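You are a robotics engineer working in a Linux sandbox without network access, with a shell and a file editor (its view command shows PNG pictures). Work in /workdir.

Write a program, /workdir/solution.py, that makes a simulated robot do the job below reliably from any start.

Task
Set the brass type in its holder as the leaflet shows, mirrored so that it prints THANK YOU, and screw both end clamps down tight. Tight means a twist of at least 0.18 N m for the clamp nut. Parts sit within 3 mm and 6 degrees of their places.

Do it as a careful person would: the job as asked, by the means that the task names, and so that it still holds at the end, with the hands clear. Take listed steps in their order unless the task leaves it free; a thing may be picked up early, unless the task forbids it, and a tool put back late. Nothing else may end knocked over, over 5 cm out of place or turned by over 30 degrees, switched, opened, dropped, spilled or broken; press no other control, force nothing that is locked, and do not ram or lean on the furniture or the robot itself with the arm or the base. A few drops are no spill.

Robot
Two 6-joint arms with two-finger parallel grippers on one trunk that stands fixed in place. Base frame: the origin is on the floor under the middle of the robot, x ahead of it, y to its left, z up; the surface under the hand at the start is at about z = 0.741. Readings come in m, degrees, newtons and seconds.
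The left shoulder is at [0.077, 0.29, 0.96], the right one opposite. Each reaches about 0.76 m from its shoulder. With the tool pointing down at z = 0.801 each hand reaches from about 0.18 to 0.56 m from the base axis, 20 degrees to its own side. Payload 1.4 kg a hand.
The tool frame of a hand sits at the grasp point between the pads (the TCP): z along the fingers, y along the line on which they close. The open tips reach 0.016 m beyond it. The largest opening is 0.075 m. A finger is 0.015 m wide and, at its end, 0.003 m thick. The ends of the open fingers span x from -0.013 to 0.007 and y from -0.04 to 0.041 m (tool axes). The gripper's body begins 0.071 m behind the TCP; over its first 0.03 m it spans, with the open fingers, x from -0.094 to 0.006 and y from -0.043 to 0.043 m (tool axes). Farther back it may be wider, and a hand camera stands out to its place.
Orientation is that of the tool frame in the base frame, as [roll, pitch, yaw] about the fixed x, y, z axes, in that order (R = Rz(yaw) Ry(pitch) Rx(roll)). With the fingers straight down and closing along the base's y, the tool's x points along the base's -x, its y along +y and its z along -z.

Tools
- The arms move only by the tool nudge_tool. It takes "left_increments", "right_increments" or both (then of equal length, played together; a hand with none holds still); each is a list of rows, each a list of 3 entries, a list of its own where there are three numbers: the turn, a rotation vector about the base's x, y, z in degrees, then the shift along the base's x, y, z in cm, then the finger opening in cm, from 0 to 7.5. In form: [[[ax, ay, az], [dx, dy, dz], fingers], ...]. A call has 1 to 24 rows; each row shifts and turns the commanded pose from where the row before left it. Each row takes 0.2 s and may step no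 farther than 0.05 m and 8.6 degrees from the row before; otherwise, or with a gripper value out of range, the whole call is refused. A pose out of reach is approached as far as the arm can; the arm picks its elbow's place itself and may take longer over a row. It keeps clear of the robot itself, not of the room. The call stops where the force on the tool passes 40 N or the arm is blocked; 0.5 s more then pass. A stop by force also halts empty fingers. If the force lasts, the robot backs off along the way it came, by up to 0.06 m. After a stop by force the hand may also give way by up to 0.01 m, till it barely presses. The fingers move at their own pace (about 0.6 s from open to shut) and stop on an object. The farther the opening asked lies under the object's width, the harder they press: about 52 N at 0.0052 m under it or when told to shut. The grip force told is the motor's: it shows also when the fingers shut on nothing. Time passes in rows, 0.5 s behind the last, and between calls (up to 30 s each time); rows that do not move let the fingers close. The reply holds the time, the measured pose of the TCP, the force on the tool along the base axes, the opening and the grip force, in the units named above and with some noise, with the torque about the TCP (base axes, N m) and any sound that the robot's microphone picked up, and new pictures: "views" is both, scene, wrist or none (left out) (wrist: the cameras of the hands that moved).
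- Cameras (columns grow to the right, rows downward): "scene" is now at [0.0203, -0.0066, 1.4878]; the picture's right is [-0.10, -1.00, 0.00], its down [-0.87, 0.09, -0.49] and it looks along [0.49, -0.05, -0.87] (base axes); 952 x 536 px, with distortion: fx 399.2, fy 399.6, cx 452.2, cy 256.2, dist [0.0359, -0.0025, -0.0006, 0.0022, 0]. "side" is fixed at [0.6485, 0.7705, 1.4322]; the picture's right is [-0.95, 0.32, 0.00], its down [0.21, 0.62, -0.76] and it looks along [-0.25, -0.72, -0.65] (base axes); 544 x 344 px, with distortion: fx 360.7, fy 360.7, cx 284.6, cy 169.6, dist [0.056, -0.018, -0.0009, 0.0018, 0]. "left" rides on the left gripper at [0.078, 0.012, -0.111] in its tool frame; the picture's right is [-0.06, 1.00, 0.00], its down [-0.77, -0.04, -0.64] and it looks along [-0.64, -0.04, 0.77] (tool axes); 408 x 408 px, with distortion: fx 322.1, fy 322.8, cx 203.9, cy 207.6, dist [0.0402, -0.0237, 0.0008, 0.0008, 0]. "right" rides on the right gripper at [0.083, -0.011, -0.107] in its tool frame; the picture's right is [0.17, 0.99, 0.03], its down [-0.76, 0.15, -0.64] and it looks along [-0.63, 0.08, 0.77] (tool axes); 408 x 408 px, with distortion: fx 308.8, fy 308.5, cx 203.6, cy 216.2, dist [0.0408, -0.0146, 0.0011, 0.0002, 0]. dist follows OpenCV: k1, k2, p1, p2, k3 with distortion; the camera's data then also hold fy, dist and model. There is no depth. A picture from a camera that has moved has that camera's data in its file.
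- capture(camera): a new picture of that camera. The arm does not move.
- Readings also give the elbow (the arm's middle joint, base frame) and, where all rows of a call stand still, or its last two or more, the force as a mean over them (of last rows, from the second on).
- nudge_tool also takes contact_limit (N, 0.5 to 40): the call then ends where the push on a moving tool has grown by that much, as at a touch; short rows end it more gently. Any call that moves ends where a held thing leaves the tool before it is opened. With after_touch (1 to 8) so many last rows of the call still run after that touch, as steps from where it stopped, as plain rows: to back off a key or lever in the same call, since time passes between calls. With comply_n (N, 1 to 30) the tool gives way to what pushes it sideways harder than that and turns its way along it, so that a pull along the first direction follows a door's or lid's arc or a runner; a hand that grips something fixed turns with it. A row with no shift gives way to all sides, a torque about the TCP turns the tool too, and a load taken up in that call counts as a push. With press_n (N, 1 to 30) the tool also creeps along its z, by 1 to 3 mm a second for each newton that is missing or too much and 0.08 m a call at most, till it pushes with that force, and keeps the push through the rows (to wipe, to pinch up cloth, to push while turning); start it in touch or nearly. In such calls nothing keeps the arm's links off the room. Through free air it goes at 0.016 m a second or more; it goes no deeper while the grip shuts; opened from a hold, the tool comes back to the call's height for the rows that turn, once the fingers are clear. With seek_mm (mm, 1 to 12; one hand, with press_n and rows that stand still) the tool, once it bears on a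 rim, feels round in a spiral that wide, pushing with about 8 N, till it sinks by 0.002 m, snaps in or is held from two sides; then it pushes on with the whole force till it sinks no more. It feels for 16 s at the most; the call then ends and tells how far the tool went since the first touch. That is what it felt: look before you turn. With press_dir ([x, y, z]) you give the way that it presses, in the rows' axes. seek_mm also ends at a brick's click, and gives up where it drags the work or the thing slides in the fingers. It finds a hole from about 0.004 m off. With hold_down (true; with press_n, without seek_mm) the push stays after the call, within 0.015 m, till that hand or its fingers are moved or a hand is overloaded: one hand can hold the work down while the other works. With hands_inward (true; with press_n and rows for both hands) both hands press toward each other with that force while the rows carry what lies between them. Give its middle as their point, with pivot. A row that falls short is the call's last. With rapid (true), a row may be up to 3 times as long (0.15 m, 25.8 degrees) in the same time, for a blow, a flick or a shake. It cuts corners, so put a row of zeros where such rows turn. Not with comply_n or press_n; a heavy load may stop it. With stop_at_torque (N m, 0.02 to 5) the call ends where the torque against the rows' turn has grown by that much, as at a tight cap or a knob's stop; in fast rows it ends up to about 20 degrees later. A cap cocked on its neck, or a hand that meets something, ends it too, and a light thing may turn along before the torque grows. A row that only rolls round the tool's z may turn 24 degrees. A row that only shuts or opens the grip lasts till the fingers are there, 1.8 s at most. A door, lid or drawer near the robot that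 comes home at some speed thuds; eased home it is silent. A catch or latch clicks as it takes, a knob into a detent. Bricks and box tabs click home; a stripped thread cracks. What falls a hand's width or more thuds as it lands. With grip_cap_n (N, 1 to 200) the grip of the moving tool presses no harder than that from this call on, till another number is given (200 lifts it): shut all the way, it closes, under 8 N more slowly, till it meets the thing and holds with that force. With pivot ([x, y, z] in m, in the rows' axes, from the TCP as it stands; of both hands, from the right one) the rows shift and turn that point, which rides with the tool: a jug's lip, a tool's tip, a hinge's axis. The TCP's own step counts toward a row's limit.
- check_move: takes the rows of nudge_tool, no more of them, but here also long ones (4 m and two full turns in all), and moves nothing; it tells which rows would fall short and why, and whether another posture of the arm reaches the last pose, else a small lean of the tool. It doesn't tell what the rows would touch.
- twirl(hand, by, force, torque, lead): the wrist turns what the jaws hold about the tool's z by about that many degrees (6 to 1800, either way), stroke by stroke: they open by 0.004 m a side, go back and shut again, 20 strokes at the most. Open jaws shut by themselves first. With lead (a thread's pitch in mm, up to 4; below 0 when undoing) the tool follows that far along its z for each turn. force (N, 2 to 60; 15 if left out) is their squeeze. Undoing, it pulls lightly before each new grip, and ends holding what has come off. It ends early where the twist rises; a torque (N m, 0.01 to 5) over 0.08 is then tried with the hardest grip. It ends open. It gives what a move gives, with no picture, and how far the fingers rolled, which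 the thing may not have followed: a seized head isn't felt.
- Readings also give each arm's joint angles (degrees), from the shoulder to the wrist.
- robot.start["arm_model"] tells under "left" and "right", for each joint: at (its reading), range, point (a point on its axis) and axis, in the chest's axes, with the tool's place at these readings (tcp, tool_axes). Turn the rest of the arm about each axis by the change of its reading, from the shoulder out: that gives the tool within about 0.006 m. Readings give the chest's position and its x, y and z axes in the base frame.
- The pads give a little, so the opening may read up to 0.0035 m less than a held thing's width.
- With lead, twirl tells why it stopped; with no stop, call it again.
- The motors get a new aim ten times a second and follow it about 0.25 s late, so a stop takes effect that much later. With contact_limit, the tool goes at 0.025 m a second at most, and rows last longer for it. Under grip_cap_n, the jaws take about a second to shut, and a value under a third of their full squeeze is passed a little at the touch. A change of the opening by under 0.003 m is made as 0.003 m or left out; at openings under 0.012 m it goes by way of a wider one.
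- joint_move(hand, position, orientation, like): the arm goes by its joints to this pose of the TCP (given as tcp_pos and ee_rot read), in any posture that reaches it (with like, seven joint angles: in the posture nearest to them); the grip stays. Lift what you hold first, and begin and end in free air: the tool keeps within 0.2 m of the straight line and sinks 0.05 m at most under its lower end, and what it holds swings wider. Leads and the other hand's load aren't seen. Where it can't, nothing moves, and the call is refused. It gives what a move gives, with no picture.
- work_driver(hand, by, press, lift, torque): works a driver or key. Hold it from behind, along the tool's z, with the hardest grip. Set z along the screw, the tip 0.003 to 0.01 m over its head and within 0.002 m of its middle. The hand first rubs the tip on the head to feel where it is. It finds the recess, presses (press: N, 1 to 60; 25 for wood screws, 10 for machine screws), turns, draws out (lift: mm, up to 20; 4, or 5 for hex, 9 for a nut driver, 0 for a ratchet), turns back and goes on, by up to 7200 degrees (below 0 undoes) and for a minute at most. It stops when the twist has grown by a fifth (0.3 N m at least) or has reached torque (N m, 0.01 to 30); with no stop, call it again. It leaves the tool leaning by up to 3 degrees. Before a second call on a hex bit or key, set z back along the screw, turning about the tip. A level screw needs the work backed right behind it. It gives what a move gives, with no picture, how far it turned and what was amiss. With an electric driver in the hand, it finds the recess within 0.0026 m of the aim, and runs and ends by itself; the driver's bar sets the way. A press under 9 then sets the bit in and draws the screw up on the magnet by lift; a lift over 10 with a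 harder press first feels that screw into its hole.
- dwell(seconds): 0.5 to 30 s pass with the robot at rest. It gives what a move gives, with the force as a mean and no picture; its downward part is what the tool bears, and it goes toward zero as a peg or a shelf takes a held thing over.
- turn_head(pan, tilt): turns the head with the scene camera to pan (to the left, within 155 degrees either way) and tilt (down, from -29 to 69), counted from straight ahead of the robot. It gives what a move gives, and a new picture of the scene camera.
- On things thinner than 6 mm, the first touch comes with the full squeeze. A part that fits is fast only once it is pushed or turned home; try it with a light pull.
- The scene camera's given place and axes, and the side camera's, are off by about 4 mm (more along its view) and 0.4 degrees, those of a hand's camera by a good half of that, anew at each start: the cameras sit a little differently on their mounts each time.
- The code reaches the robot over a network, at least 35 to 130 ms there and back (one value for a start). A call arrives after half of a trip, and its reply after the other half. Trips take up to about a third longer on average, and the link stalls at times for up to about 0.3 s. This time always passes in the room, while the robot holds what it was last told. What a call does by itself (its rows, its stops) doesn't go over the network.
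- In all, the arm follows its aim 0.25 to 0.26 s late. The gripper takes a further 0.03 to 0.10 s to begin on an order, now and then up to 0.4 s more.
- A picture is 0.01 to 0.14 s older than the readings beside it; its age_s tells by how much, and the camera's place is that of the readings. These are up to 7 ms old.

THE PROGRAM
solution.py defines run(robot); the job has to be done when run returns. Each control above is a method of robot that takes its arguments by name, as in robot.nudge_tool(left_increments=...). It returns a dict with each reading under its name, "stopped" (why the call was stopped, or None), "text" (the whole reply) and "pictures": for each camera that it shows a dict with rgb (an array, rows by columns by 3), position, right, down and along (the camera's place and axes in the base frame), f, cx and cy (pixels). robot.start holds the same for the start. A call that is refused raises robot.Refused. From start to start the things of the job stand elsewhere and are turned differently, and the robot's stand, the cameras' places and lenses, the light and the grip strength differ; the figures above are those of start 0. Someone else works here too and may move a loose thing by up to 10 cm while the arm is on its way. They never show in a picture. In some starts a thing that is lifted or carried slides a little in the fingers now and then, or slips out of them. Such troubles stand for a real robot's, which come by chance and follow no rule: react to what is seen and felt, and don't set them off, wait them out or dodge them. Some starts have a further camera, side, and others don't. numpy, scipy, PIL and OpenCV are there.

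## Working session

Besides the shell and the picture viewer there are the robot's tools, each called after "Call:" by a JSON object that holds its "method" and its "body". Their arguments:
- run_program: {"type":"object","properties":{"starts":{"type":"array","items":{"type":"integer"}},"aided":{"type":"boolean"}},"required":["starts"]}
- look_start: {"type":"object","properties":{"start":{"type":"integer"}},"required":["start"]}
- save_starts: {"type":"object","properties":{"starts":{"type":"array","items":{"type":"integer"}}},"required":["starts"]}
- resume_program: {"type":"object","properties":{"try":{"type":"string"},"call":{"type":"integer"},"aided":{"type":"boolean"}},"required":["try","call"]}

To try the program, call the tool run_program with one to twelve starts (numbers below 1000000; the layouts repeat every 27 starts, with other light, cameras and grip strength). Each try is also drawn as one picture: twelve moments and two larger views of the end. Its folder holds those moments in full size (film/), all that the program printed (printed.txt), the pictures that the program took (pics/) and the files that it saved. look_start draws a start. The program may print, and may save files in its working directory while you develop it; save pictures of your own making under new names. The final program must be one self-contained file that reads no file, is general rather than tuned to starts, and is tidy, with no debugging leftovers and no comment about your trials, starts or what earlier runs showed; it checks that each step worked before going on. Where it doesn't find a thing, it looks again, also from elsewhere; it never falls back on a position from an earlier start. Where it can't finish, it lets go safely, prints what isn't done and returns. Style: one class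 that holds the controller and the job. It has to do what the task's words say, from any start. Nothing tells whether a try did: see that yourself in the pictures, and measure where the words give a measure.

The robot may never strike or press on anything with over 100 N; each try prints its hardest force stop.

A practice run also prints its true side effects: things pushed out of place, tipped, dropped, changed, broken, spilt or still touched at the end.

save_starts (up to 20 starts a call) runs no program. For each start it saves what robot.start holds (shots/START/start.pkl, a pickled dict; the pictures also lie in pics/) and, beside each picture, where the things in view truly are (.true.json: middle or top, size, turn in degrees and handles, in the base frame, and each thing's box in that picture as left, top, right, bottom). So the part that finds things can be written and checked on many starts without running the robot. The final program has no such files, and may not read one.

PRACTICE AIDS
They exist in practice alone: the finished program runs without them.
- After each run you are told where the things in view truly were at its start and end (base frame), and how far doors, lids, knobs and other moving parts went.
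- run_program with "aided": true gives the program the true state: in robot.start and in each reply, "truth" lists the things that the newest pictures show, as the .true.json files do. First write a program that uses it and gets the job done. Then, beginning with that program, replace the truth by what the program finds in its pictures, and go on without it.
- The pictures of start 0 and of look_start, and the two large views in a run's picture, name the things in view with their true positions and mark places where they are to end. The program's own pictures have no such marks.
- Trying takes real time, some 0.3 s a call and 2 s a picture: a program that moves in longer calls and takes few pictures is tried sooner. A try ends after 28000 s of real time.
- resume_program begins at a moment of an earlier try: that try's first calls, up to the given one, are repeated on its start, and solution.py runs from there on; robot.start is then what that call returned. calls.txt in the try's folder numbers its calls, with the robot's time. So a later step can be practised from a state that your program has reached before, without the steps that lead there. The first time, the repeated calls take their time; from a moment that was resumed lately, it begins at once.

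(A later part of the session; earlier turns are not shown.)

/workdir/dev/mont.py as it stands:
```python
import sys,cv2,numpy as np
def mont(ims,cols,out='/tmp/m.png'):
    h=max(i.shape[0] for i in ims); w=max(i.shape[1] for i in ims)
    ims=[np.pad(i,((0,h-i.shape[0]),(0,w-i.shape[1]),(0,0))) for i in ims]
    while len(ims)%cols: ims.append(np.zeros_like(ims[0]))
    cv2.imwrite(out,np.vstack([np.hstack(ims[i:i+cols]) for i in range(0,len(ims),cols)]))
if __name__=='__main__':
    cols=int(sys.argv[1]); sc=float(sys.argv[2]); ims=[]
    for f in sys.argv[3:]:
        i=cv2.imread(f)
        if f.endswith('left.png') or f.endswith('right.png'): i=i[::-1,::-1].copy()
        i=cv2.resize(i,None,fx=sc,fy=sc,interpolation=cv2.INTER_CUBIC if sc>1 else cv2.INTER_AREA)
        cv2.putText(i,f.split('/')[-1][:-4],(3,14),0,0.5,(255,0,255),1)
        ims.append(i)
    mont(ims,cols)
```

View /tmp/m.png

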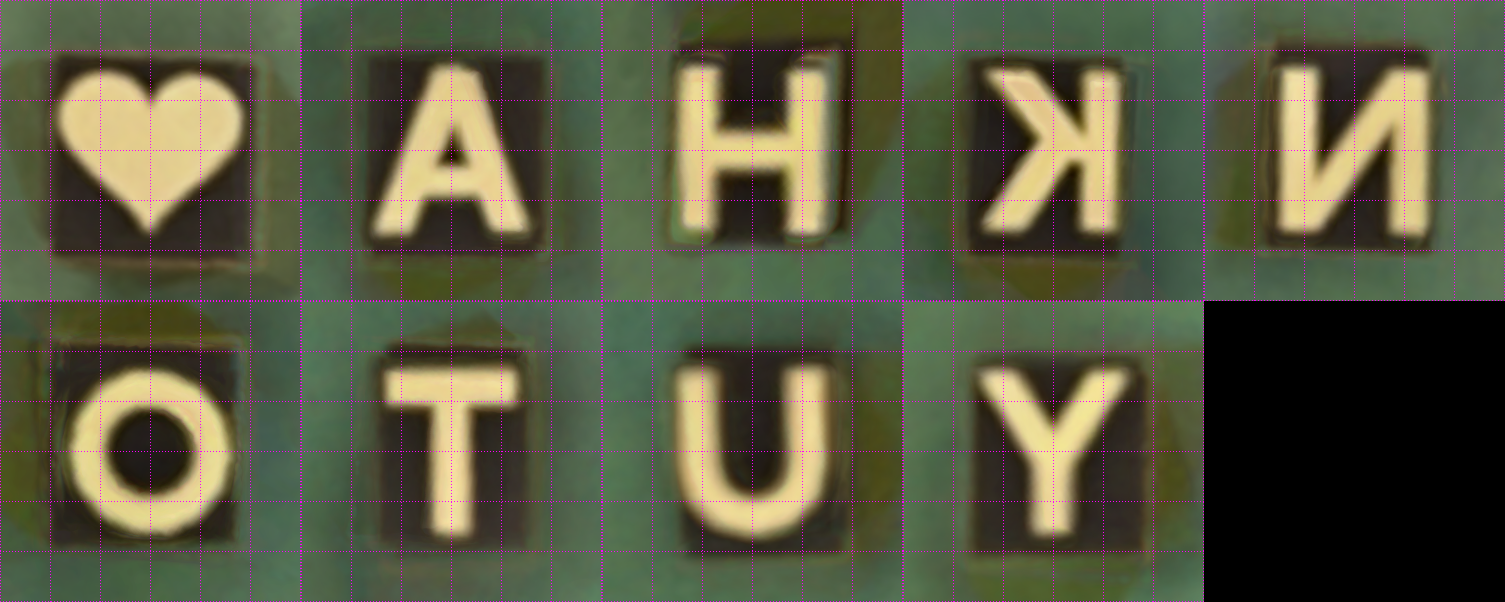

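```bash
mkdir -p /workdir/src; cd /workdir; cat > src/10_geometry.py <<'E'
"""Sets the brass type of THANK YOU in its holder and screws both end clamps down.

Lengths are in metres and angles in radians; a pose is a 4 x 4 matrix. The holder's frame has
x along the row to the right, y away from the red stripe and z up from the top of the plate.
A part's frame stands on its foot and is parallel to the holder's once the part is in place.
"""
import itertools
from types import SimpleNamespace as Record

import cv2
import numpy as np
from scipy.ndimage import gaussian_filter1d
from scipy.spatial import ConvexHull
from scipy.spatial.transform import Rotation

MM = 0.001
DEG = np.pi / 180
EX, EY, EZ = np.eye(3)


# ---------------------------------------------------------------- geometry

def rotation(vector):
    return cv2.Rodrigues(np.asarray(vector, float))[0]


def rotation_vector(matrix):
    return Rotation.from_matrix(matrix).as_rotvec()


def pose(position=(0, 0, 0), axes=np.eye(3)):
    result = np.eye(4)
    result[:3, :3] = axes
    result[:3, 3] = position
    return result


def upright(position, yaw):
    return pose(position, rotation(yaw * EZ))


def inverse(frame):
    return pose(-frame[:3, 3] @ frame[:3, :3], frame[:3, :3].T)


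def apply(frame, points):
    return np.asarray(points) @ frame[:3, :3].T + frame[:3, 3]


def screw(vector):
    """The pose for three shifts followed by a rotation vector."""
    return pose(vector[:3], rotation(vector[3:]))


def between(first, second):
    """The shift and turn that lead from the first pose to the second, in the first one's axes."""
    step = inverse(first) @ second
    return np.r_[step[:3, 3], rotation_vector(step[:3, :3])]


def shifted(frame, shift):
    return pose(frame[:3, 3] + shift, frame[:3, :3])


def turned(frame, vector, pivot):
    turn = rotation(vector)
    return pose(pivot + turn @ (frame[:3, 3] - pivot), turn @ frame[:3, :3])


def wrap(angle, period=2 * np.pi):
    return (angle + period / 2) % period - period / 2


def yaw_of(frame):
    return np.arctan2(frame[1, 0] - frame[0, 1], frame[0, 0] + frame[1, 1])


def tilt_of(frame):
    return np.arccos(np.clip(frame[2, 2], -1, 1))


def unit(vectors):
    return vectors / np.maximum(np.linalg.norm(vectors, axis=-1, keepdims=True), 1e-12)


def tool_axes(heading, lean):
    """Fingers down with the camera looking along heading, then leant forward about their closing line."""
    return rotation(heading * EZ) @ rotation(-lean * EY) @ np.diag([-1.0, 1.0, -1.0])


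def corners(xs, ys, zs):
    return np.array(list(itertools.product(xs, ys, zs)), float)


def solid(points):
    """The bounding planes of the convex hull of the points."""
    return np.unique(ConvexHull(points).equations.round(9), axis=0)


def clearance(points, planes):
    return (points @ planes[:, :3].T + planes[:, 3]).max(-1)


def hidden(eye, points, planes, margin):
    """Whether the lines from the eye to the points pass through a solid grown by the margin."""
    start = planes[:, :3] @ eye + planes[:, 3] - margin
    end = points @ planes[:, :3].T + planes[:, 3] - margin
    cross = start / np.where(np.abs(start - end) < 1e-12, 1e-12, start - end)
    enter = np.where(start > 0, np.where(end > 0, 2, cross), 0).max(-1)
    leave = np.where((start <= 0) & (end > 0), cross, 1).min(-1)
    return enter < leave


def arc(x, y, radius, first=0, last=345, count=24):
    angles = np.linspace(first, last, count) * DEG
    return [(x + radius * np.cos(a), y + radius * np.sin(a)) for a in angles]


def rectangle(left, right, near, far):
    return [(left, near), (right, near), (right, far), (left, far)]

E
cat > src/20_shapes.py <<'E'

# ---------------------------------------------------------------- the parts, the holder and the hand

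ROW = ("T", "H", "A", "N", "K", "heart", "Y", "O", "U")
TYPE_WIDTH = {name: width * MM for name, width in zip(ROW, (15.6, 17.2, 18.0, 17.6, 16.4, 21.0, 17.8, 19.0, 17.2))}
TYPE_DEPTH, TYPE_BODY, TYPE_HEIGHT = 21.0 * MM, 21.5 * MM, 23.0 * MM
REVERSIBLE = ("H", "N", "O")
# Outlines of the mirrored faces in mm, with the raised metal to the left of the line.
GLYPHS = {
    "T": [[(6.6, 8.2), (-6.6, 8.2), (-6.6, 4.4), (-1.9, 4.4), (-1.9, -8.2), (1.9, -8.2), (1.9, 4.4), (6.6, 4.4)]],
    "H": [[(-7.2, -8.2), (-3.4, -8.2), (-3.4, -1.9), (3.4, -1.9), (3.4, -8.2), (7.2, -8.2), (7.2, 8.2),
           (3.4, 8.2), (3.4, 1.9), (-3.4, 1.9), (-3.4, 8.2), (-7.2, 8.2)]],
    "A": [[(1.9, 8.2), (-1.9, 8.2), (-7.8, -8.2), (-3.9, -8.2), (-2.6, -4.4), (2.6, -4.4), (3.9, -8.2), (7.8, -8.2)],
          [(0, 2.9), (1.5, -1.3), (-1.5, -1.3)]],
    "N": [[(-7.3, -8.2), (-3.5, -8.2), (3.5, 2.2), (3.5, -8.2), (7.3, -8.2), (7.3, 8.2), (3.5, 8.2),
           (-3.5, -2.2), (-3.5, 8.2), (-7.3, 8.2)]],
    "K": [[(2.8, 8.2), (2.8, 1.8), (-2.4, 8.2), (-7, 8.2), (-1.3, 1.2), (-7, -8.2), (-2.7, -8.2), (1.6, -0.9),
           (2.8, -2.2), (2.8, -8.2), (6.6, -8.2), (6.6, 8.2)]],
    "heart": [[(0, -8.2)] + arc(4.5, 3.1, 4.7, -42, 163, 9) + arc(-4.5, 3.1, 4.7, 17, 222, 9)[1:]],
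    "Y": [[(-1.9, -1.5), (-1.9, -8.2), (1.9, -8.2), (1.9, -1.5), (7.7, 8.2), (3.4, 8.2), (0, 2.2), (-3.4, 8.2),
           (-7.7, 8.2)]],
    "O": [arc(0, 0, 8.2), arc(0, 0, 4.3)[::-1]],
    "U": [[(-3.5, 8.2), (-7.3, 8.2)] + arc(0, -0.9, 7.3, 180, 360, 10) + [(7.3, 8.2), (3.5, 8.2)]
          + arc(0, -0.9, 3.5, 360, 180, 7)],
}
CLAMP_NOSE, CLAMP_TAIL, CLAMP_WIDTH, CLAMP_HEIGHT, CLAMP_HOLE = 38 * MM, 13 * MM, 21 * MM, 11 * MM, 3.7 * MM
NUT_RADIUS, NUT_HEIGHT, NUT_HOLE = 12.7 * MM, 12 * MM, 3.0 * MM
PLATE_END, PLATE_SIDE, PLATE_THICKNESS = 144.2 * MM, 31.35 * MM, 10.8 * MM
RAIL_END, RAIL_INSIDE, RAIL_OUTSIDE, RAIL_HEIGHT = 93.4 * MM, 11.8 * MM, 15.85 * MM, 8.7 * MM
STRIPE_END, STRIPE_INSIDE = 29.85 * MM, 24.0 * MM
TAB_END, TAB_SIDE, TAB_HEIGHT = 166.8 * MM, 12.4 * MM, 3.0 * MM
STUD_PLACE, STUD_RADIUS, STUD_HEIGHT = 120 * MM, 3 * MM, 20 * MM

# One finger in the tool's frame, y counted from its gripping face: the outline that the hand camera sees.
FINGER_OUTLINE = MM * np.array([[-43.8, 1.4, -28.8], [-6.9, -0.1, 14.4], [5.7, 0.3, 15.8], [5.8, 2.9, 14.0],
                                [5.9, 7.4, -12.2], [6.05, 26.25, -57.6]])
FINGER_PIECES = [MM * np.vstack(rings) for rings in (
    (corners((-7, 6), (0, 3), (16,)), corners((-30, 6), (0, 7.6), (-12,))),
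    (corners((-30, 6), (0, 7.6), (-12,)), corners((-70, 6), (0, 27), (-58, -90))))]
PALM = MM * corners((-100, 7), (-80, 80), (-120, -55))
FINGER_SOLIDS = [[solid(piece * [1, side, 1]) for piece in FINGER_PIECES] for side in (-1, 1)]
PALM_SOLID = solid(PALM)
TIP = 16 * MM

PLAIN, PALE, DARK, RED = range(4)
# How the colour changes on leaving a face across its edge; any change counts at a plain edge.
EDGE_COLOUR = np.array([[0, 0, 0], [-0.65, -0.62, -0.44], [0.58, 0.58, 0.58], [-0.35, 0.7, 0.62]])


def line_samples(start, end, spacing, look=PLAIN, weight=1.0, skip=0.5 * MM):
    """Rows of point, direction, look and weight along an edge."""
    start, end = np.asarray(start, float), np.asarray(end, float)
    length = np.linalg.norm(end - start)
    count = max(1, round((length - 2 * skip) / spacing))
    along = skip + (np.arange(count)[:, None] + 0.5) / count * (length - 2 * skip)
    direction = (end - start) / length
    return np.c_[start + along * direction, np.tile(np.r_[direction, look, weight], (count, 1))]


def ring_samples(outline, height, spacing, look=PLAIN, weight=1.0):
    ring = np.c_[outline, np.full(len(outline), height)]
    return np.vstack([line_samples(a, b, spacing, look, weight) for a, b in zip(ring, np.roll(ring, -1, 0))])


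def block(outline, low, high, spacing, top=(PLAIN, 1.0), sides=1.0, foot=1.0):
    """The edges and the solid of an upright prism."""
    edges = [ring_samples(outline, high, spacing, *top), ring_samples(outline, low, spacing, PLAIN, foot)]
    edges += [line_samples((*c, low), (*c, high), spacing, PLAIN, sides) for c in outline]
    edges = np.vstack(edges)
    return edges[edges[:, 7] > 0], solid([(*c, z) for c in outline for z in (low, high)])


def shape(blocks, extra, box):
    return Record(edges=np.vstack([edges for edges, _ in blocks] + extra), solids=[s for _, s in blocks], box=box)


def type_shape(name):
    half, deep = TYPE_WIDTH[name] / 2, TYPE_DEPTH / 2
    body = block(rectangle(-half, half, -deep, deep), 0, TYPE_BODY, 2.5 * MM, top=(PLAIN, 0.5), foot=0.7)
    face = [ring_samples(MM * np.array(ring), TYPE_HEIGHT, 2 * MM, PALE) for ring in GLYPHS[name]]
    return shape([body], face, corners((-half, half), (-deep, deep), (0, TYPE_HEIGHT)))


def clamp_shape():
    """The clamp's frame stands under its hole; its nose points along -x."""
    outline = rectangle(-CLAMP_NOSE, CLAMP_TAIL, -CLAMP_WIDTH / 2, CLAMP_WIDTH / 2)
    hole = ring_samples(arc(0, 0, CLAMP_HOLE, 0, 330, 12), CLAMP_HEIGHT, 3 * MM, DARK)
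    return shape([block(outline, 0, CLAMP_HEIGHT, 2.5 * MM)], [hole],
                 corners((-CLAMP_NOSE, CLAMP_TAIL), (-CLAMP_WIDTH / 2, CLAMP_WIDTH / 2), (0, CLAMP_HEIGHT)))


def nut_shape():
    hole = ring_samples(arc(0, 0, NUT_HOLE, 0, 330, 12), NUT_HEIGHT, 3 * MM, DARK)
    body = block(arc(0, 0, NUT_RADIUS, 0, 350, 36), 0, NUT_HEIGHT, 3 * MM, sides=0, foot=0)
    return shape([body], [hole], corners((-NUT_RADIUS, NUT_RADIUS), (-NUT_RADIUS, NUT_RADIUS), (0, NUT_HEIGHT)))


def holder_shape():
    spacing, floor = 6 * MM, -PLATE_THICKNESS
    blocks = [block(rectangle(-PLATE_END, PLATE_END, -PLATE_SIDE, PLATE_SIDE), floor, 0, spacing, sides=0, foot=0)]
    for side in (-1, 1):
        rail = rectangle(-RAIL_END, RAIL_END, *sorted((side * RAIL_INSIDE, side * RAIL_OUTSIDE)))
        tab = rectangle(*sorted((side * (PLATE_END - 5 * MM), side * TAB_END)), -TAB_SIDE, TAB_SIDE)
        blocks += [block(rail, 0, RAIL_HEIGHT, 9 * MM, top=(PLAIN, 0.6), sides=0, foot=0),
                   block(tab, floor, floor + TAB_HEIGHT, spacing, top=(PLAIN, 0.6), sides=0, foot=0)]
    stripe = ring_samples(rectangle(-STRIPE_END, STRIPE_END, -PLATE_SIDE, -STRIPE_INSIDE), 0, 3 * MM, RED)
    return shape(blocks, [stripe[stripe[:, 1] > MM - PLATE_SIDE]],
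                 corners((-TAB_END, TAB_END), (-PLATE_SIDE, PLATE_SIDE), (floor, RAIL_HEIGHT)))


def finger_shape(opening):
    edges = []
    for side in (-1, 1):
        chain = (FINGER_OUTLINE + opening / 2 * EY) * [1, side, 1]
        chain[0] += 0.25 * (chain[1] - chain[0])
        chain[-1] += 0.2 * (chain[-2] - chain[-1])
        edges += [line_samples(a, b, 3 * MM) for a, b in zip(chain, chain[1:])]
    return Record(edges=np.vstack(edges), solids=[])


def hand_solids(tool, opening):
    """The fingers and the palm as pairs of pose and solid."""
    return [(tool, PALM_SOLID)] + [(tool @ pose(side * opening / 2 * EY), piece)
                                   for side, pieces in zip((-1, 1), FINGER_SOLIDS) for piece in pieces]

E
cat > src/30_vision.py <<'E'

# ---------------------------------------------------------------- pictures

def make_view(picture):
    axes = Rotation.from_matrix(np.c_[picture["right"], picture["down"], picture["along"]]).as_matrix()
    focal = np.array([picture["f"], picture.get("fy", picture["f"])], float)
    return Record(image=np.asarray(picture["rgb"], np.float32), pose=pose(picture["position"], axes), focal=focal,
                  centre=np.array([picture["cx"], picture["cy"]], float),
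                  lens=np.array(picture.get("dist", np.zeros(5)), float), blockers=[])


def project(view, points):
    """Pixels of points given in the camera's frame."""
    flat = np.clip(points[..., :2] / np.maximum(points[..., 2:], 1e-3), -2, 2)
    x, y = flat[..., 0], flat[..., 1]
    k1, k2, p1, p2, k3 = view.lens
    r2 = x * x + y * y
    gain = 1 + r2 * (k1 + r2 * (k2 + r2 * k3))
    bent = np.stack([x * gain + 2 * p1 * x * y + p2 * (r2 + 2 * x * x),
                     y * gain + p1 * (r2 + 2 * y * y) + 2 * p2 * x * y], -1)
    return bent * view.focal + view.centre


def in_sight(view, points, blockers=(), margin=1.5 * MM, border=4):
    """Which of the points, given in the camera's frame, show in the picture."""
    pixels = project(view, points)
    seen = (np.abs(points[..., :2]).max(-1) < 1.6 * points[..., 2]) & (points[..., 2] > 0.02)
    seen &= ((pixels > border) & (pixels < np.array(view.image.shape[1::-1]) - 1 - border)).all(-1)
    for frame, planes in [*view.blockers, *blockers]:
        local = inverse(frame)
        seen[seen] = ~hidden(local[:3, 3], apply(local, points[seen]), planes, margin)
    return seen


def sample(image, pixels):
    pixels = pixels.astype(np.float32)
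    return cv2.remap(image, pixels[..., 0], pixels[..., 1], cv2.INTER_CUBIC, borderMode=cv2.BORDER_REPLICATE)


def flatten(view, plane, half, step, blockers=()):
    """The picture as seen square on to the xy plane of a pose in the camera's frame; rows run along y."""
    xs, ys = (np.arange(-round(h / step), round(h / step) + 1) * step for h in np.broadcast_to(half, 2))
    grid = np.stack(np.meshgrid(xs, ys, [0.0]), -1)[:, :, 0]
    points = apply(plane, grid)
    return sample(view.image, project(view, points)), in_sight(view, points, blockers, border=1), grid


def find_edges(image, pixels, normals, looks, reach):
    """For each pixel, how far along its normal the likeliest edge lies, and its strength."""
    offsets = np.arange(-reach - 2, reach + 2.01, 0.5)
    along = normals[:, ::-1] * [-1, 1]
    line = pixels[:, None] + offsets[:, None] * normals[:, None]
    profile = np.mean([sample(image, line + side * along[:, None]) for side in (-1.2, 0, 1.2)], 0)
    slope = 2 * gaussian_filter1d(profile, 1.3, axis=1, order=1, mode="nearest")
    strength = np.where(looks[:, None] == PLAIN, np.linalg.norm(slope, axis=2),
                        np.einsum("nkc,nc->nk", slope, EDGE_COLOUR[looks]))
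    inner = strength[:, 1:-1]
    peak = (inner > strength[:, :-2]) & (inner >= strength[:, 2:]) & (np.abs(offsets[1:-1]) <= reach)
    score = np.where(peak, inner, 0) * np.exp(-(offsets[1:-1] / reach) ** 2)
    rows, best = np.arange(len(pixels)), score.argmax(1)
    before, top, after = (strength[rows, best + k] for k in range(3))
    fine = 0.25 * (before - after) / np.minimum(before - 2 * top + after, -1e-9)
    return offsets[best + 1] + np.clip(fine, -0.5, 0.5), np.where(score.max(1) > 0, top, 0)


def fit_shape(view, outline, guess, spread, blockers=(), reaches=(5, 4, 3, 2, 2)):
    """Fits a shape's edges to the picture, starting from its guessed pose in the camera's frame.

    Spread is the covariance of the guess. The result holds the pose, the information that the picture
    gives on it, the number of edge points in sight and the share of them that were found.
    """
    prior, estimate = np.linalg.inv(spread), guess
    for reach in reaches:
        eye = inverse(estimate)[:3, 3]
        seen = in_sight(view, apply(estimate, outline.edges[:, :3]), blockers)
        for planes in outline.solids:
            seen &= ~hidden(eye, outline.edges[:, :3], planes, -0.05 * MM)
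        edges = outline.edges[seen]
        if len(edges) < 8:
            return Record(pose=guess, information=np.zeros((6, 6)), count=0, share=0.0)
        points, looks = edges[:, :3], edges[:, 6].astype(int)
        pixels = project(view, apply(estimate, points))
        moves = np.stack([project(view, apply(estimate, points + 1e-5 * e)) - pixels for e in np.eye(3)], 2) / 1e-5
        normals = unit(np.einsum("nij,nj->ni", moves, edges[:, 3:6]))[:, ::-1] * [-1, 1]
        pull = np.einsum("ni,nij->nj", normals, moves)
        jacobian = np.c_[pull, np.cross(points, pull)]
        offsets, strength = find_edges(view.image, pixels, normals, looks, reach)
        trust = edges[:, 7] * np.clip((strength - 2) / 8, 0, 1)
        if (looks == PALE).any():
            gaps = np.linalg.norm(pixels[:, None] - pixels[looks == PALE], axis=2).min(1)
            trust *= (looks == PALE) | (gaps > reach + 1.5)
        astray, step = between(guess, estimate), np.zeros(6)
        for scale in np.geomspace(reach, reach / 4, 5):
            weights = trust / (1 + ((offsets - jacobian @ step) / scale) ** 2) ** 2 / (0.3 * reach) ** 2
            information = (jacobian * weights[:, None]).T @ jacobian
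            step = np.linalg.solve(information + prior, jacobian.T @ (weights * offsets) - prior @ astray)
        estimate = estimate @ screw(step)
    found = (np.abs(offsets - jacobian @ step) < 0.9) & (strength > 3)
    return Record(pose=estimate, information=information, count=len(edges),
                  share=float(np.average(found, weights=edges[:, 7])), debug=(edges, pixels, normals, offsets, weights))


def correlate(feature, valid, template, mask):
    """Normalised correlation of a masked template with the valid part of a feature picture."""
    def slide(picture, kernel):
        return cv2.matchTemplate(picture.astype(np.float32), kernel.astype(np.float32), cv2.TM_CCORR)

    feature = (feature - feature[valid].mean()) * valid
    count = np.maximum(slide(valid, mask), 1)
    mean, level = slide(feature, mask) / count, slide(valid, template * mask) / count
    variance = np.maximum(slide(feature ** 2, mask) / count - mean ** 2, 0)
    contrast = np.maximum(slide(valid, template ** 2 * mask) / count - level ** 2, 1e-3)
    score = (slide(feature, template * mask) / count - mean * level) / np.sqrt((variance + 1e-3) * contrast)
    return score * np.clip(count / mask.sum() / 0.85, 0, 1)


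def paint(rings, yaw, half, step):
    """Outlines, turned by yaw and filled, on the same grid as a flattened picture."""
    size, fine = 2 * round(half / step) + 1, 4
    canvas = np.zeros((size * fine, size * fine), np.uint8)
    turn = rotation(yaw * EZ)[:2, :2]
    cv2.fillPoly(canvas, [np.round(16 * ((np.asarray(r) @ turn.T / step + size / 2) * fine - 0.5)).astype(np.int32)
                          for r in rings], 255, shift=4)
    return cv2.resize(canvas, (size, size), interpolation=cv2.INTER_AREA).astype(np.float32) / 255


def best_match(feature, valid, grid, templates):
    """The score, yaw and place of the best of the (yaw, template, mask) triples."""
    best = (-1.0, 0.0, np.zeros(3))
    for yaw, template, mask in templates if valid.any() else ():
        scores = correlate(feature, valid, template, mask)
        row, column = np.unravel_index(scores.argmax(), scores.shape)
        if scores[row, column] > best[0]:
            best = (float(scores[row, column]), yaw, grid[row + len(mask) // 2, column + len(mask) // 2])
    return best


def greenness(image):
    return np.log((image[..., 1] + 8).clip(1) / (image[..., 0] + 8).clip(1))


def match_type(view, foot, radius, names, yaws=np.arange(36) * 10 * DEG):
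    """Scores each letter near a guessed foot pose in the camera's frame; gives name: (score, pose)."""
    step, half = 0.8 * MM, 14.4 * MM
    image, valid, grid = flatten(view, foot @ pose(TYPE_HEIGHT * EZ), radius + half, step)
    feature = np.sqrt(image[..., :2].mean(2).clip(0) / 255) * 4
    result = {}
    for name in names:
        rings = [MM * np.array(ring) for ring in GLYPHS[name]]
        wide, deep = TYPE_WIDTH[name] / 2 - 0.3 * MM, TYPE_DEPTH / 2 - 0.8 * MM
        templates = ((yaw, cv2.GaussianBlur(paint(rings, yaw, half, step), None, 0.7),
                      paint([rectangle(-wide, wide, -deep, deep)], yaw, half, step)) for yaw in yaws)
        score, yaw, place = best_match(feature, valid, grid, templates)
        result[name] = (score, foot @ upright(place, yaw))
    return result


def match_nut(view, foot, radius):
    step, half = 0.8 * MM, 17.6 * MM
    image, valid, grid = flatten(view, foot @ pose(NUT_HEIGHT * EZ), radius + half, step)
    feature = np.log(image[..., 0].clip(0) + 15) - 1.5 * greenness(image).clip(0, None)
    ring = paint([arc(0, 0, NUT_RADIUS), arc(0, 0, NUT_HOLE)], 0, half, step)
    mask = paint([arc(0, 0, 16.5 * MM)], 0, half, step) + 4 * paint([arc(0, 0, 5 * MM)], 0, half, step)
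    score, _, place = best_match(feature, valid, grid, [(0, cv2.GaussianBlur(ring, None, 0.7), mask)])
    return score, foot @ pose(place)


def match_clamp(view, middle, radius):
    """Finds the clamp's dark outline near a guessed pose of its middle; gives the score and the middle's pose."""
    step, half = 1.2 * MM, 39.6 * MM
    top = middle @ pose(CLAMP_HEIGHT * EZ)
    image, valid, grid = flatten(view, top, radius + half, step)
    feature = -np.log(image[..., 1].clip(0) + 15) - 1.5 * greenness(image).clip(0, None)
    eye, length = inverse(top)[:3, 3], (CLAMP_NOSE + CLAMP_TAIL) / 2
    box = corners((-length, length), (-CLAMP_WIDTH / 2, CLAMP_WIDTH / 2), (-CLAMP_HEIGHT, 0))
    templates = []
    for yaw in np.arange(30) * 6 * DEG:
        points = box @ rotation(yaw * EZ).T
        shadow = (eye + (points - eye) * eye[2] / (eye[2] - points[:, 2:]))[:, :2]
        body = paint([shadow[ConvexHull(shadow).vertices]], 0, half, step)
        templates.append((yaw, body, cv2.dilate(body, np.ones((9, 9), np.uint8))))
    score, yaw, place = best_match(feature, valid, grid, templates)
    return score, middle @ upright(place, yaw)


def hole_contrast(view, clamp):
    """How much darker than its rim the picture is where a clamp of this pose would have its hole."""
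    image, valid, grid = flatten(view, clamp @ pose(CLAMP_HEIGHT * EZ), 8 * MM, 0.5 * MM)
    radius = np.linalg.norm(grid, axis=2)
    hole, rim = valid & (radius < 2.8 * MM), valid & (radius > 4.8 * MM) & (radius < 7.5 * MM)
    if hole.sum() < 30 or rim.sum() < 60:
        return None
    return float(np.log((np.median(image[rim]) + 6) / (image[hole].mean() + 6)))

E
cat > dev/core.py <<'E'
import glob as _g
for _f in sorted(_g.glob('/workdir/src/[1-4]*.py')): exec(compile(open(_f).read(),_f,'exec'))
import pickle,json,glob,time,sys
from mont import mont
np.set_printoptions(precision=4,suppress=True,linewidth=170)
def loadrun(run):
    L=pickle.load(open(f'/workdir/runs/{run}/log.pkl','rb'))
    F={c:sorted(glob.glob(f'/workdir/runs/{run}/pics/*_{c}.png'),key=lambda f:int(f.split('/')[-1].split('_')[0])) for c in ('left','right','scene','side')}
    k={c:0 for c in F}
    for e in L:
        for c,p in e['r']['pictures'].items():
            p['file']=F[c][k[c]]; k[c]+=1
    return L
def pic(p): return dict(p,rgb=cv2.imread(p['file'])[:,:,::-1].copy())
def read_pose(r,h): return pose(r[h+'_tcp_pos'],Rotation.from_euler('xyz',r[h+'_ee_rot'],degrees=True).as_matrix())
def tname(t):
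    n=t['name']; return 'nut' if 'nut' in n else 'clamp' if 'clamp' in n else 'heart' if 'heart' in n else n.split()[1].upper() if 'letter' in n else None
def tpose(t,z):
    P=upright([*t['centre'][:2],z],t['yaw']*DEG)
    return P@pose((CLAMP_NOSE-CLAMP_TAIL)/2*EX) if tname(t)=='clamp' else P
def draw(view,fits,sc=2,crop=None,size=None):
    i=cv2.resize(view.image[:,:,::-1].clip(0,255).astype(np.uint8),None,fx=sc,fy=sc,interpolation=cv2.INTER_CUBIC)
    for f in fits:
        if not f.count: continue
        e=f.debug[0]; px=project(view,apply(f.pose,e[:,:3])); w=f.debug[4]
        for u,k in zip(px,w): cv2.circle(i,tuple(np.round(((u+.5)*sc-.5)*16).astype(int)),14,(255,0,255) if k>.4 else (255,255,0),-1,cv2.LINE_AA,4)
    if crop is not None:
        u=((crop[:2]+.5)*sc).astype(int); r=int(crop[2]*sc); i=np.pad(i,((400,400),(400,400),(0,0)))[u[1]+400-r:u[1]+400+r,u[0]+400-r:u[0]+400+r]
    if size: i=cv2.resize(i,(size,size),interpolation=cv2.INTER_AREA)
    return i[::-1,::-1].copy()
E
cat > dev/t_parts.py <<'E'
from core import *
SH={n:type_shape(n) for n in ROW}; SH['clamp']=clamp_shape(); SH['nut']=nut_shape()
ims=[];out=[]
for s in (0,2,12,19):
    L=loadrun(f'006_start{s}'); mount={}
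    for e in L[1:]:
        for h,p in e['r']['pictures'].items():
            if h=='scene': continue
            v=make_view(pic(p)); tool=inverse(v.pose)@read_pose(e['r'],h)
            if h not in mount:
                f=fit_shape(v,finger_shape(e['r'][h+'_width']),tool,np.diag([.002,.002,.003,.002,.002,.002])**2,reaches=(12,8,5,3,2,2)); mount[h]=f.pose; print(s,h,between(tool,f.pose)*1e3,f.share)
            v.blockers=hand_solids(mount[h],e['r'][h+'_width']); cam=read_pose(e['r'],h)@inverse(mount[h])
            t=e['tag']
            if not isinstance(t,dict) or (s==0 and tname(t)=='heart'): continue
            n=tname(t); foot=inverse(cam)@pose([*t['centre'][:2],t['foot_top_z'][0]]); t0=time.time()
            if n=='nut': sc,G=match_nut(v,foot,.015); txt=f'{sc:.2f}'
            elif n=='clamp':
                sc,G=match_clamp(v,foot,.015); C=[G@upright([0,0,0],a)@pose((CLAMP_NOSE-CLAMP_TAIL)/2*EX) for a in (0,np.pi)]; hc=[hole_contrast(v,c) for c in C]; G=C[int(np.argmax([x or 0 for x in hc]))]; txt=f'{sc:.2f} {np.round([x or np.nan for x in hc],2)}'
            else:
                m=match_type(v,foot,.015,ROW); o=sorted(m,key=lambda k:-m[k][0]); sc,G=m[n]; txt=f'{o[0]} {m[o[0]][0]:.2f} {o[1]} {m[o[1]][0]:.2f}'+('' if o[0]==n else ' WRONG')
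            f=fit_shape(v,SH[n],G,np.diag([.003,.003,.005,.05,.05,.1])**2)
            d=between(tpose(t,t['foot_top_z'][0]),cam@f.pose)
            if s in (12,19): print(s,h,n,txt,f'share {f.share:.2f} n {f.count}',(d[:3]*1e3).round(1),(d[3:]/DEG).round(0),f'{time.time()-t0:.1f}s')
            elif 'WRONG' in txt or f.share<.7: print('!!',s,h,n,txt,f.share)
            c=apply(f.pose,SH[n].box.mean(0)); ims.append(draw(v,[f],4,np.r_[project(v,c),v.focal[0]*(.022 if n!='clamp' else .033)/c[2]],200))
mont(ims[1::3][:32],8)
E
cd dev; python3 t_parts.py
```

```text
0 left [ 3.5805  0.5624 -0.9004  1.0373  0.124  -0.6328] 0.9102564102564102
!! 0 left O U 0.67 T 0.59 WRONG 0.7589743589743589
0 right [-1.8076 -1.9895  1.7311 -1.2741 -0.5146  0.3211] 1.0
!! 0 right Y heart 0.55 K 0.49 WRONG 0.15294117647058822
2 left [-0.047   1.1204  0.9038  1.8227 -1.0581 -1.1791] 1.0
2 right [-2.1369  1.9113  0.9525  0.0509 -0.53   -0.3055] 0.9878048780487805
12 left [-0.9816  0.9716  0.2029  1.9973 -0.1101 -0.857 ] 0.9605263157894737
12 left A A 0.96 Y 0.77 share 0.75 n 99 [15.5  7.2  1.6] [ 2. -4. -0.] 0.1s
12 left A Y 0.69 T 0.69 WRONG share 0.59 n 99 [16.8  4.5  1.9] [ -3.   2. 132.] 0.1s
12 left T T 0.96 Y 0.77 share 0.83 n 91 [-14.4   2.5   1.1] [0. 2. 1.] 0.1s
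12 left T T 0.85 Y 0.62 share 0.89 n 91 [-12.7   8.8   4.5] [ 1.  5. -0.] 0.1s
12 left clamp 0.93 [-0.03  1.32] share 0.92 n 108 [ 4.6 13.5 -0.3] [ 6. -0.  0.] 0.1s
12 left clamp 0.92 [0.02 1.53] share 0.92 n 108 [ 9.6 12.9 -2.6] [ 5. -1. -0.] 0.1s
12 left heart heart 0.59 T 0.53 share 0.39 n 98 [6.1 3.4 0.1] [ 2. -1. 57.] 0.1s
12 left heart heart 0.57 T 0.53 share 0.24 n 82 [10.9  4.7 -0.2] [-1.  0. 48.] 0.1s
12 left N Y 0.71 heart 0.68 WRONG share 0.87 n 111 [ 3.3 11.4  5.7] [ -2.  -7. 179.] 0.1s
12 left N Y 0.67 T 0.66 WRONG share 0.85 n 111 [ 6.2 11.7  5.7] [ -3.  -6. 178.] 0.1s
12 left Y Y 0.95 A 0.79 share 0.94 n 96 [-7.9 -3.5 -4.7] [-2.  3.  1.] 0.1s
12 left Y Y 0.94 A 0.78 share 0.76 n 96 [-3.5 -2.2 -2. ] [ 1. -0. -1.] 0.1s
12 left U U 0.91 T 0.74 share 0.91 n 99 [-8.7  3.7  1.2] [ 1.  3. -0.] 0.1s
12 left U U 0.90 T 0.72 share 0.91 n 98 [-9.5  1.4  2.3] [ 2.  3. -0.] 0.1s
12 left nut 0.85 share 0.92 n 48 [ 0.6 -3.5  1.8] [  -3.    1. -103.] 0.0s
12 left nut 0.78 share 0.94 n 48 [ 2.3 -2.8  0.2] [  -2.    1. -103.] 0.0s
12 right [0.3675 1.4876 2.3615 0.1279 1.1185 0.0792] 1.0
12 right A A 0.86 Y 0.68 share 0.88 n 99 [11.9  3.7 -0.5] [-2. -3. -4.] 0.1s
12 right A A 0.88 Y 0.70 share 0.95 n 85 [11.8  3.4  0.4] [-3. -4. -3.] 0.1s
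12 right T T 0.83 Y 0.61 share 0.83 n 91 [ 5.8 13.5  0. ] [ 4. -1. -2.] 0.1s
12 right T T 0.85 U 0.59 share 0.85 n 91 [-0.7  8.9 -1.2] [ 4. -1. -2.] 0.1s
12 right K K 0.84 Y 0.66 share 0.97 n 103 [ -6.1 -11.6   0.8] [-4.  2. -3.] 0.1s
12 right K K 0.84 T 0.67 share 0.95 n 87 [-3.9 -8.8  1.6] [-3.  1. -3.] 0.1s
12 right nut 0.86 share 1.00 n 48 [ 6.6  8.7 -0.5] [   3.    1. -157.] 0.0s
12 right nut 0.77 share 1.00 n 48 [ 1.6  4.3 -1.9] [   4.    1. -157.] 0.0s
12 right O O 0.83 U 0.62 share 0.98 n 102 [ 3.4  3.9 -4.3] [ 2. -3. -3.] 0.1s
12 right O O 0.81 U 0.60 share 0.95 n 117 [ 4.2  4.6 -5.3] [ 3. -2. -2.] 0.1s
12 right clamp 0.88 [1.77 0.01] share 0.96 n 108 [8.1 6.6 0.7] [ 3. -1. -3.] 0.1s
12 right clamp 0.84 [1.44 0.02] share 0.96 n 108 [12.4  8.2  4.8] [ 4. -1. -2.] 0.1s
19 left [-2.6287 -0.8888 -1.928  -0.3147 -0.7806  0.0371] 0.9873417721518988
19 left Y T 0.52 U 0.50 WRONG share 0.46 n 83 [-10.8  11.1   0.8] [-0. -1. 28.] 0.1s
19 left Y Y 0.94 A 0.76 share 0.97 n 96 [-11.2  10.1  -1.9] [-0.  3.  0.] 0.1s
19 left O heart 0.55 T 0.48 WRONG share 0.22 n 117 [-3.6  8.5  3.6] [  0.   2. -41.] 0.1s
19 left O heart 0.57 A 0.48 WRONG share 0.31 n 101 [-17.    4.1  -0.5] [  1.  -0. -98.] 0.1s
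19 left heart heart 0.95 A 0.71 share 0.80 n 98 [-8.5  8.5 -3.2] [ 0.  3. -2.] 0.1s
19 left heart heart 0.94 A 0.69 share 0.85 n 98 [-7.2 12.1 -3.5] [-0.  3. -2.] 0.1s
19 left nut 0.65 share 1.00 n 48 [ 3.7 13.3  6. ] [ 3. -4. 99.] 0.0s
19 left nut 0.70 share 1.00 n 48 [ 6.1 10.4  5.7] [ 2. -4. 99.] 0.0s
19 left A A 0.93 Y 0.73 share 0.92 n 99 [-0.5  9.8  1.6] [ 4. -0. -2.] 0.1s
19 left A A 0.92 Y 0.72 share 0.97 n 99 [-1.5  9.6  1.7] [ 1. -0. -1.] 0.1s
19 left N N 0.94 H 0.76 share 0.99 n 95 [ 4.3 -8.8 -2.7] [-2. -3. -1.] 0.1s
19 left N N 0.93 H 0.74 share 0.96 n 97 [ 7.8 -0.8 -2.1] [-1. -3. -1.] 0.1s
19 left clamp 0.77 [0.13 0.  ] share 0.97 n 108 [12.2 -5.9  6.6] [-3. -5.  0.] 0.1s
19 left clamp 0.60 [-0.04 -0.01] share 0.37 n 108 [-12.8 -10.1   1.6] [   4.    1. -175.] 0.1s
19 left H H 0.84 Y 0.72 share 0.92 n 104 [ -7.9 -13.7   3.8] [-3.  3. -0.] 0.1s
19 left H Y 0.73 T 0.65 WRONG share 0.25 n 104 [ -6.8 -18.8   1.9] [ -1.   2. -71.] 0.1s
19 right [ 0.3024 -2.9704 -0.5304  1.5362  0.0629 -0.7922] 0.9871794871794872
19 right nut 0.83 share 1.00 n 48 [1.  9.3 3.8] [  3.  -0. -13.] 0.0s
19 right nut 0.79 share 1.00 n 48 [0.7 8.3 2.4] [  2.  -0. -13.] 0.0s
19 right O O 0.78 U 0.69 share 0.80 n 117 [ -2.8 -14.6   3.1] [ -3.  -2. -86.] 0.1s
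19 right O O 0.74 U 0.69 share 0.82 n 117 [ -0.7 -19.3   2. ] [ -4.  -3. -87.] 0.1s
19 right clamp 0.88 [0.03 1.28] share 0.97 n 93 [-7.8 -0.3  1.8] [ 4. -1.  0.] 0.1s
19 right clamp 0.88 [0.01 1.34] share 0.88 n 84 [-10.3  -2.   -2. ] [1. 2. 0.] 0.1s
19 right K K 0.85 T 0.75 share 0.94 n 103 [ 9.7 -3.7  5.7] [-2. -4.  1.] 0.1s
19 right K K 0.80 T 0.76 share 0.85 n 103 [ 9.5 -2.9  6.2] [-1. -4.  1.] 0.1s
19 right U U 0.95 T 0.75 share 0.93 n 83 [  1.4 -11.   -0.3] [-2. -0.  1.] 0.1s
19 right U U 0.95 T 0.71 share 0.98 n 96 [-3.  -5.6  1.1] [-2.  1.  1.] 0.1s
19 right T T 0.95 Y 0.68 share 0.91 n 76 [-2.8  3.9 -1.1] [1. 1. 0.] 0.1s
19 right T T 0.93 Y 0.67 share 0.90 n 91 [-5.6  2.2 -0.7] [ 1.  1. -1.] 0.1s
```

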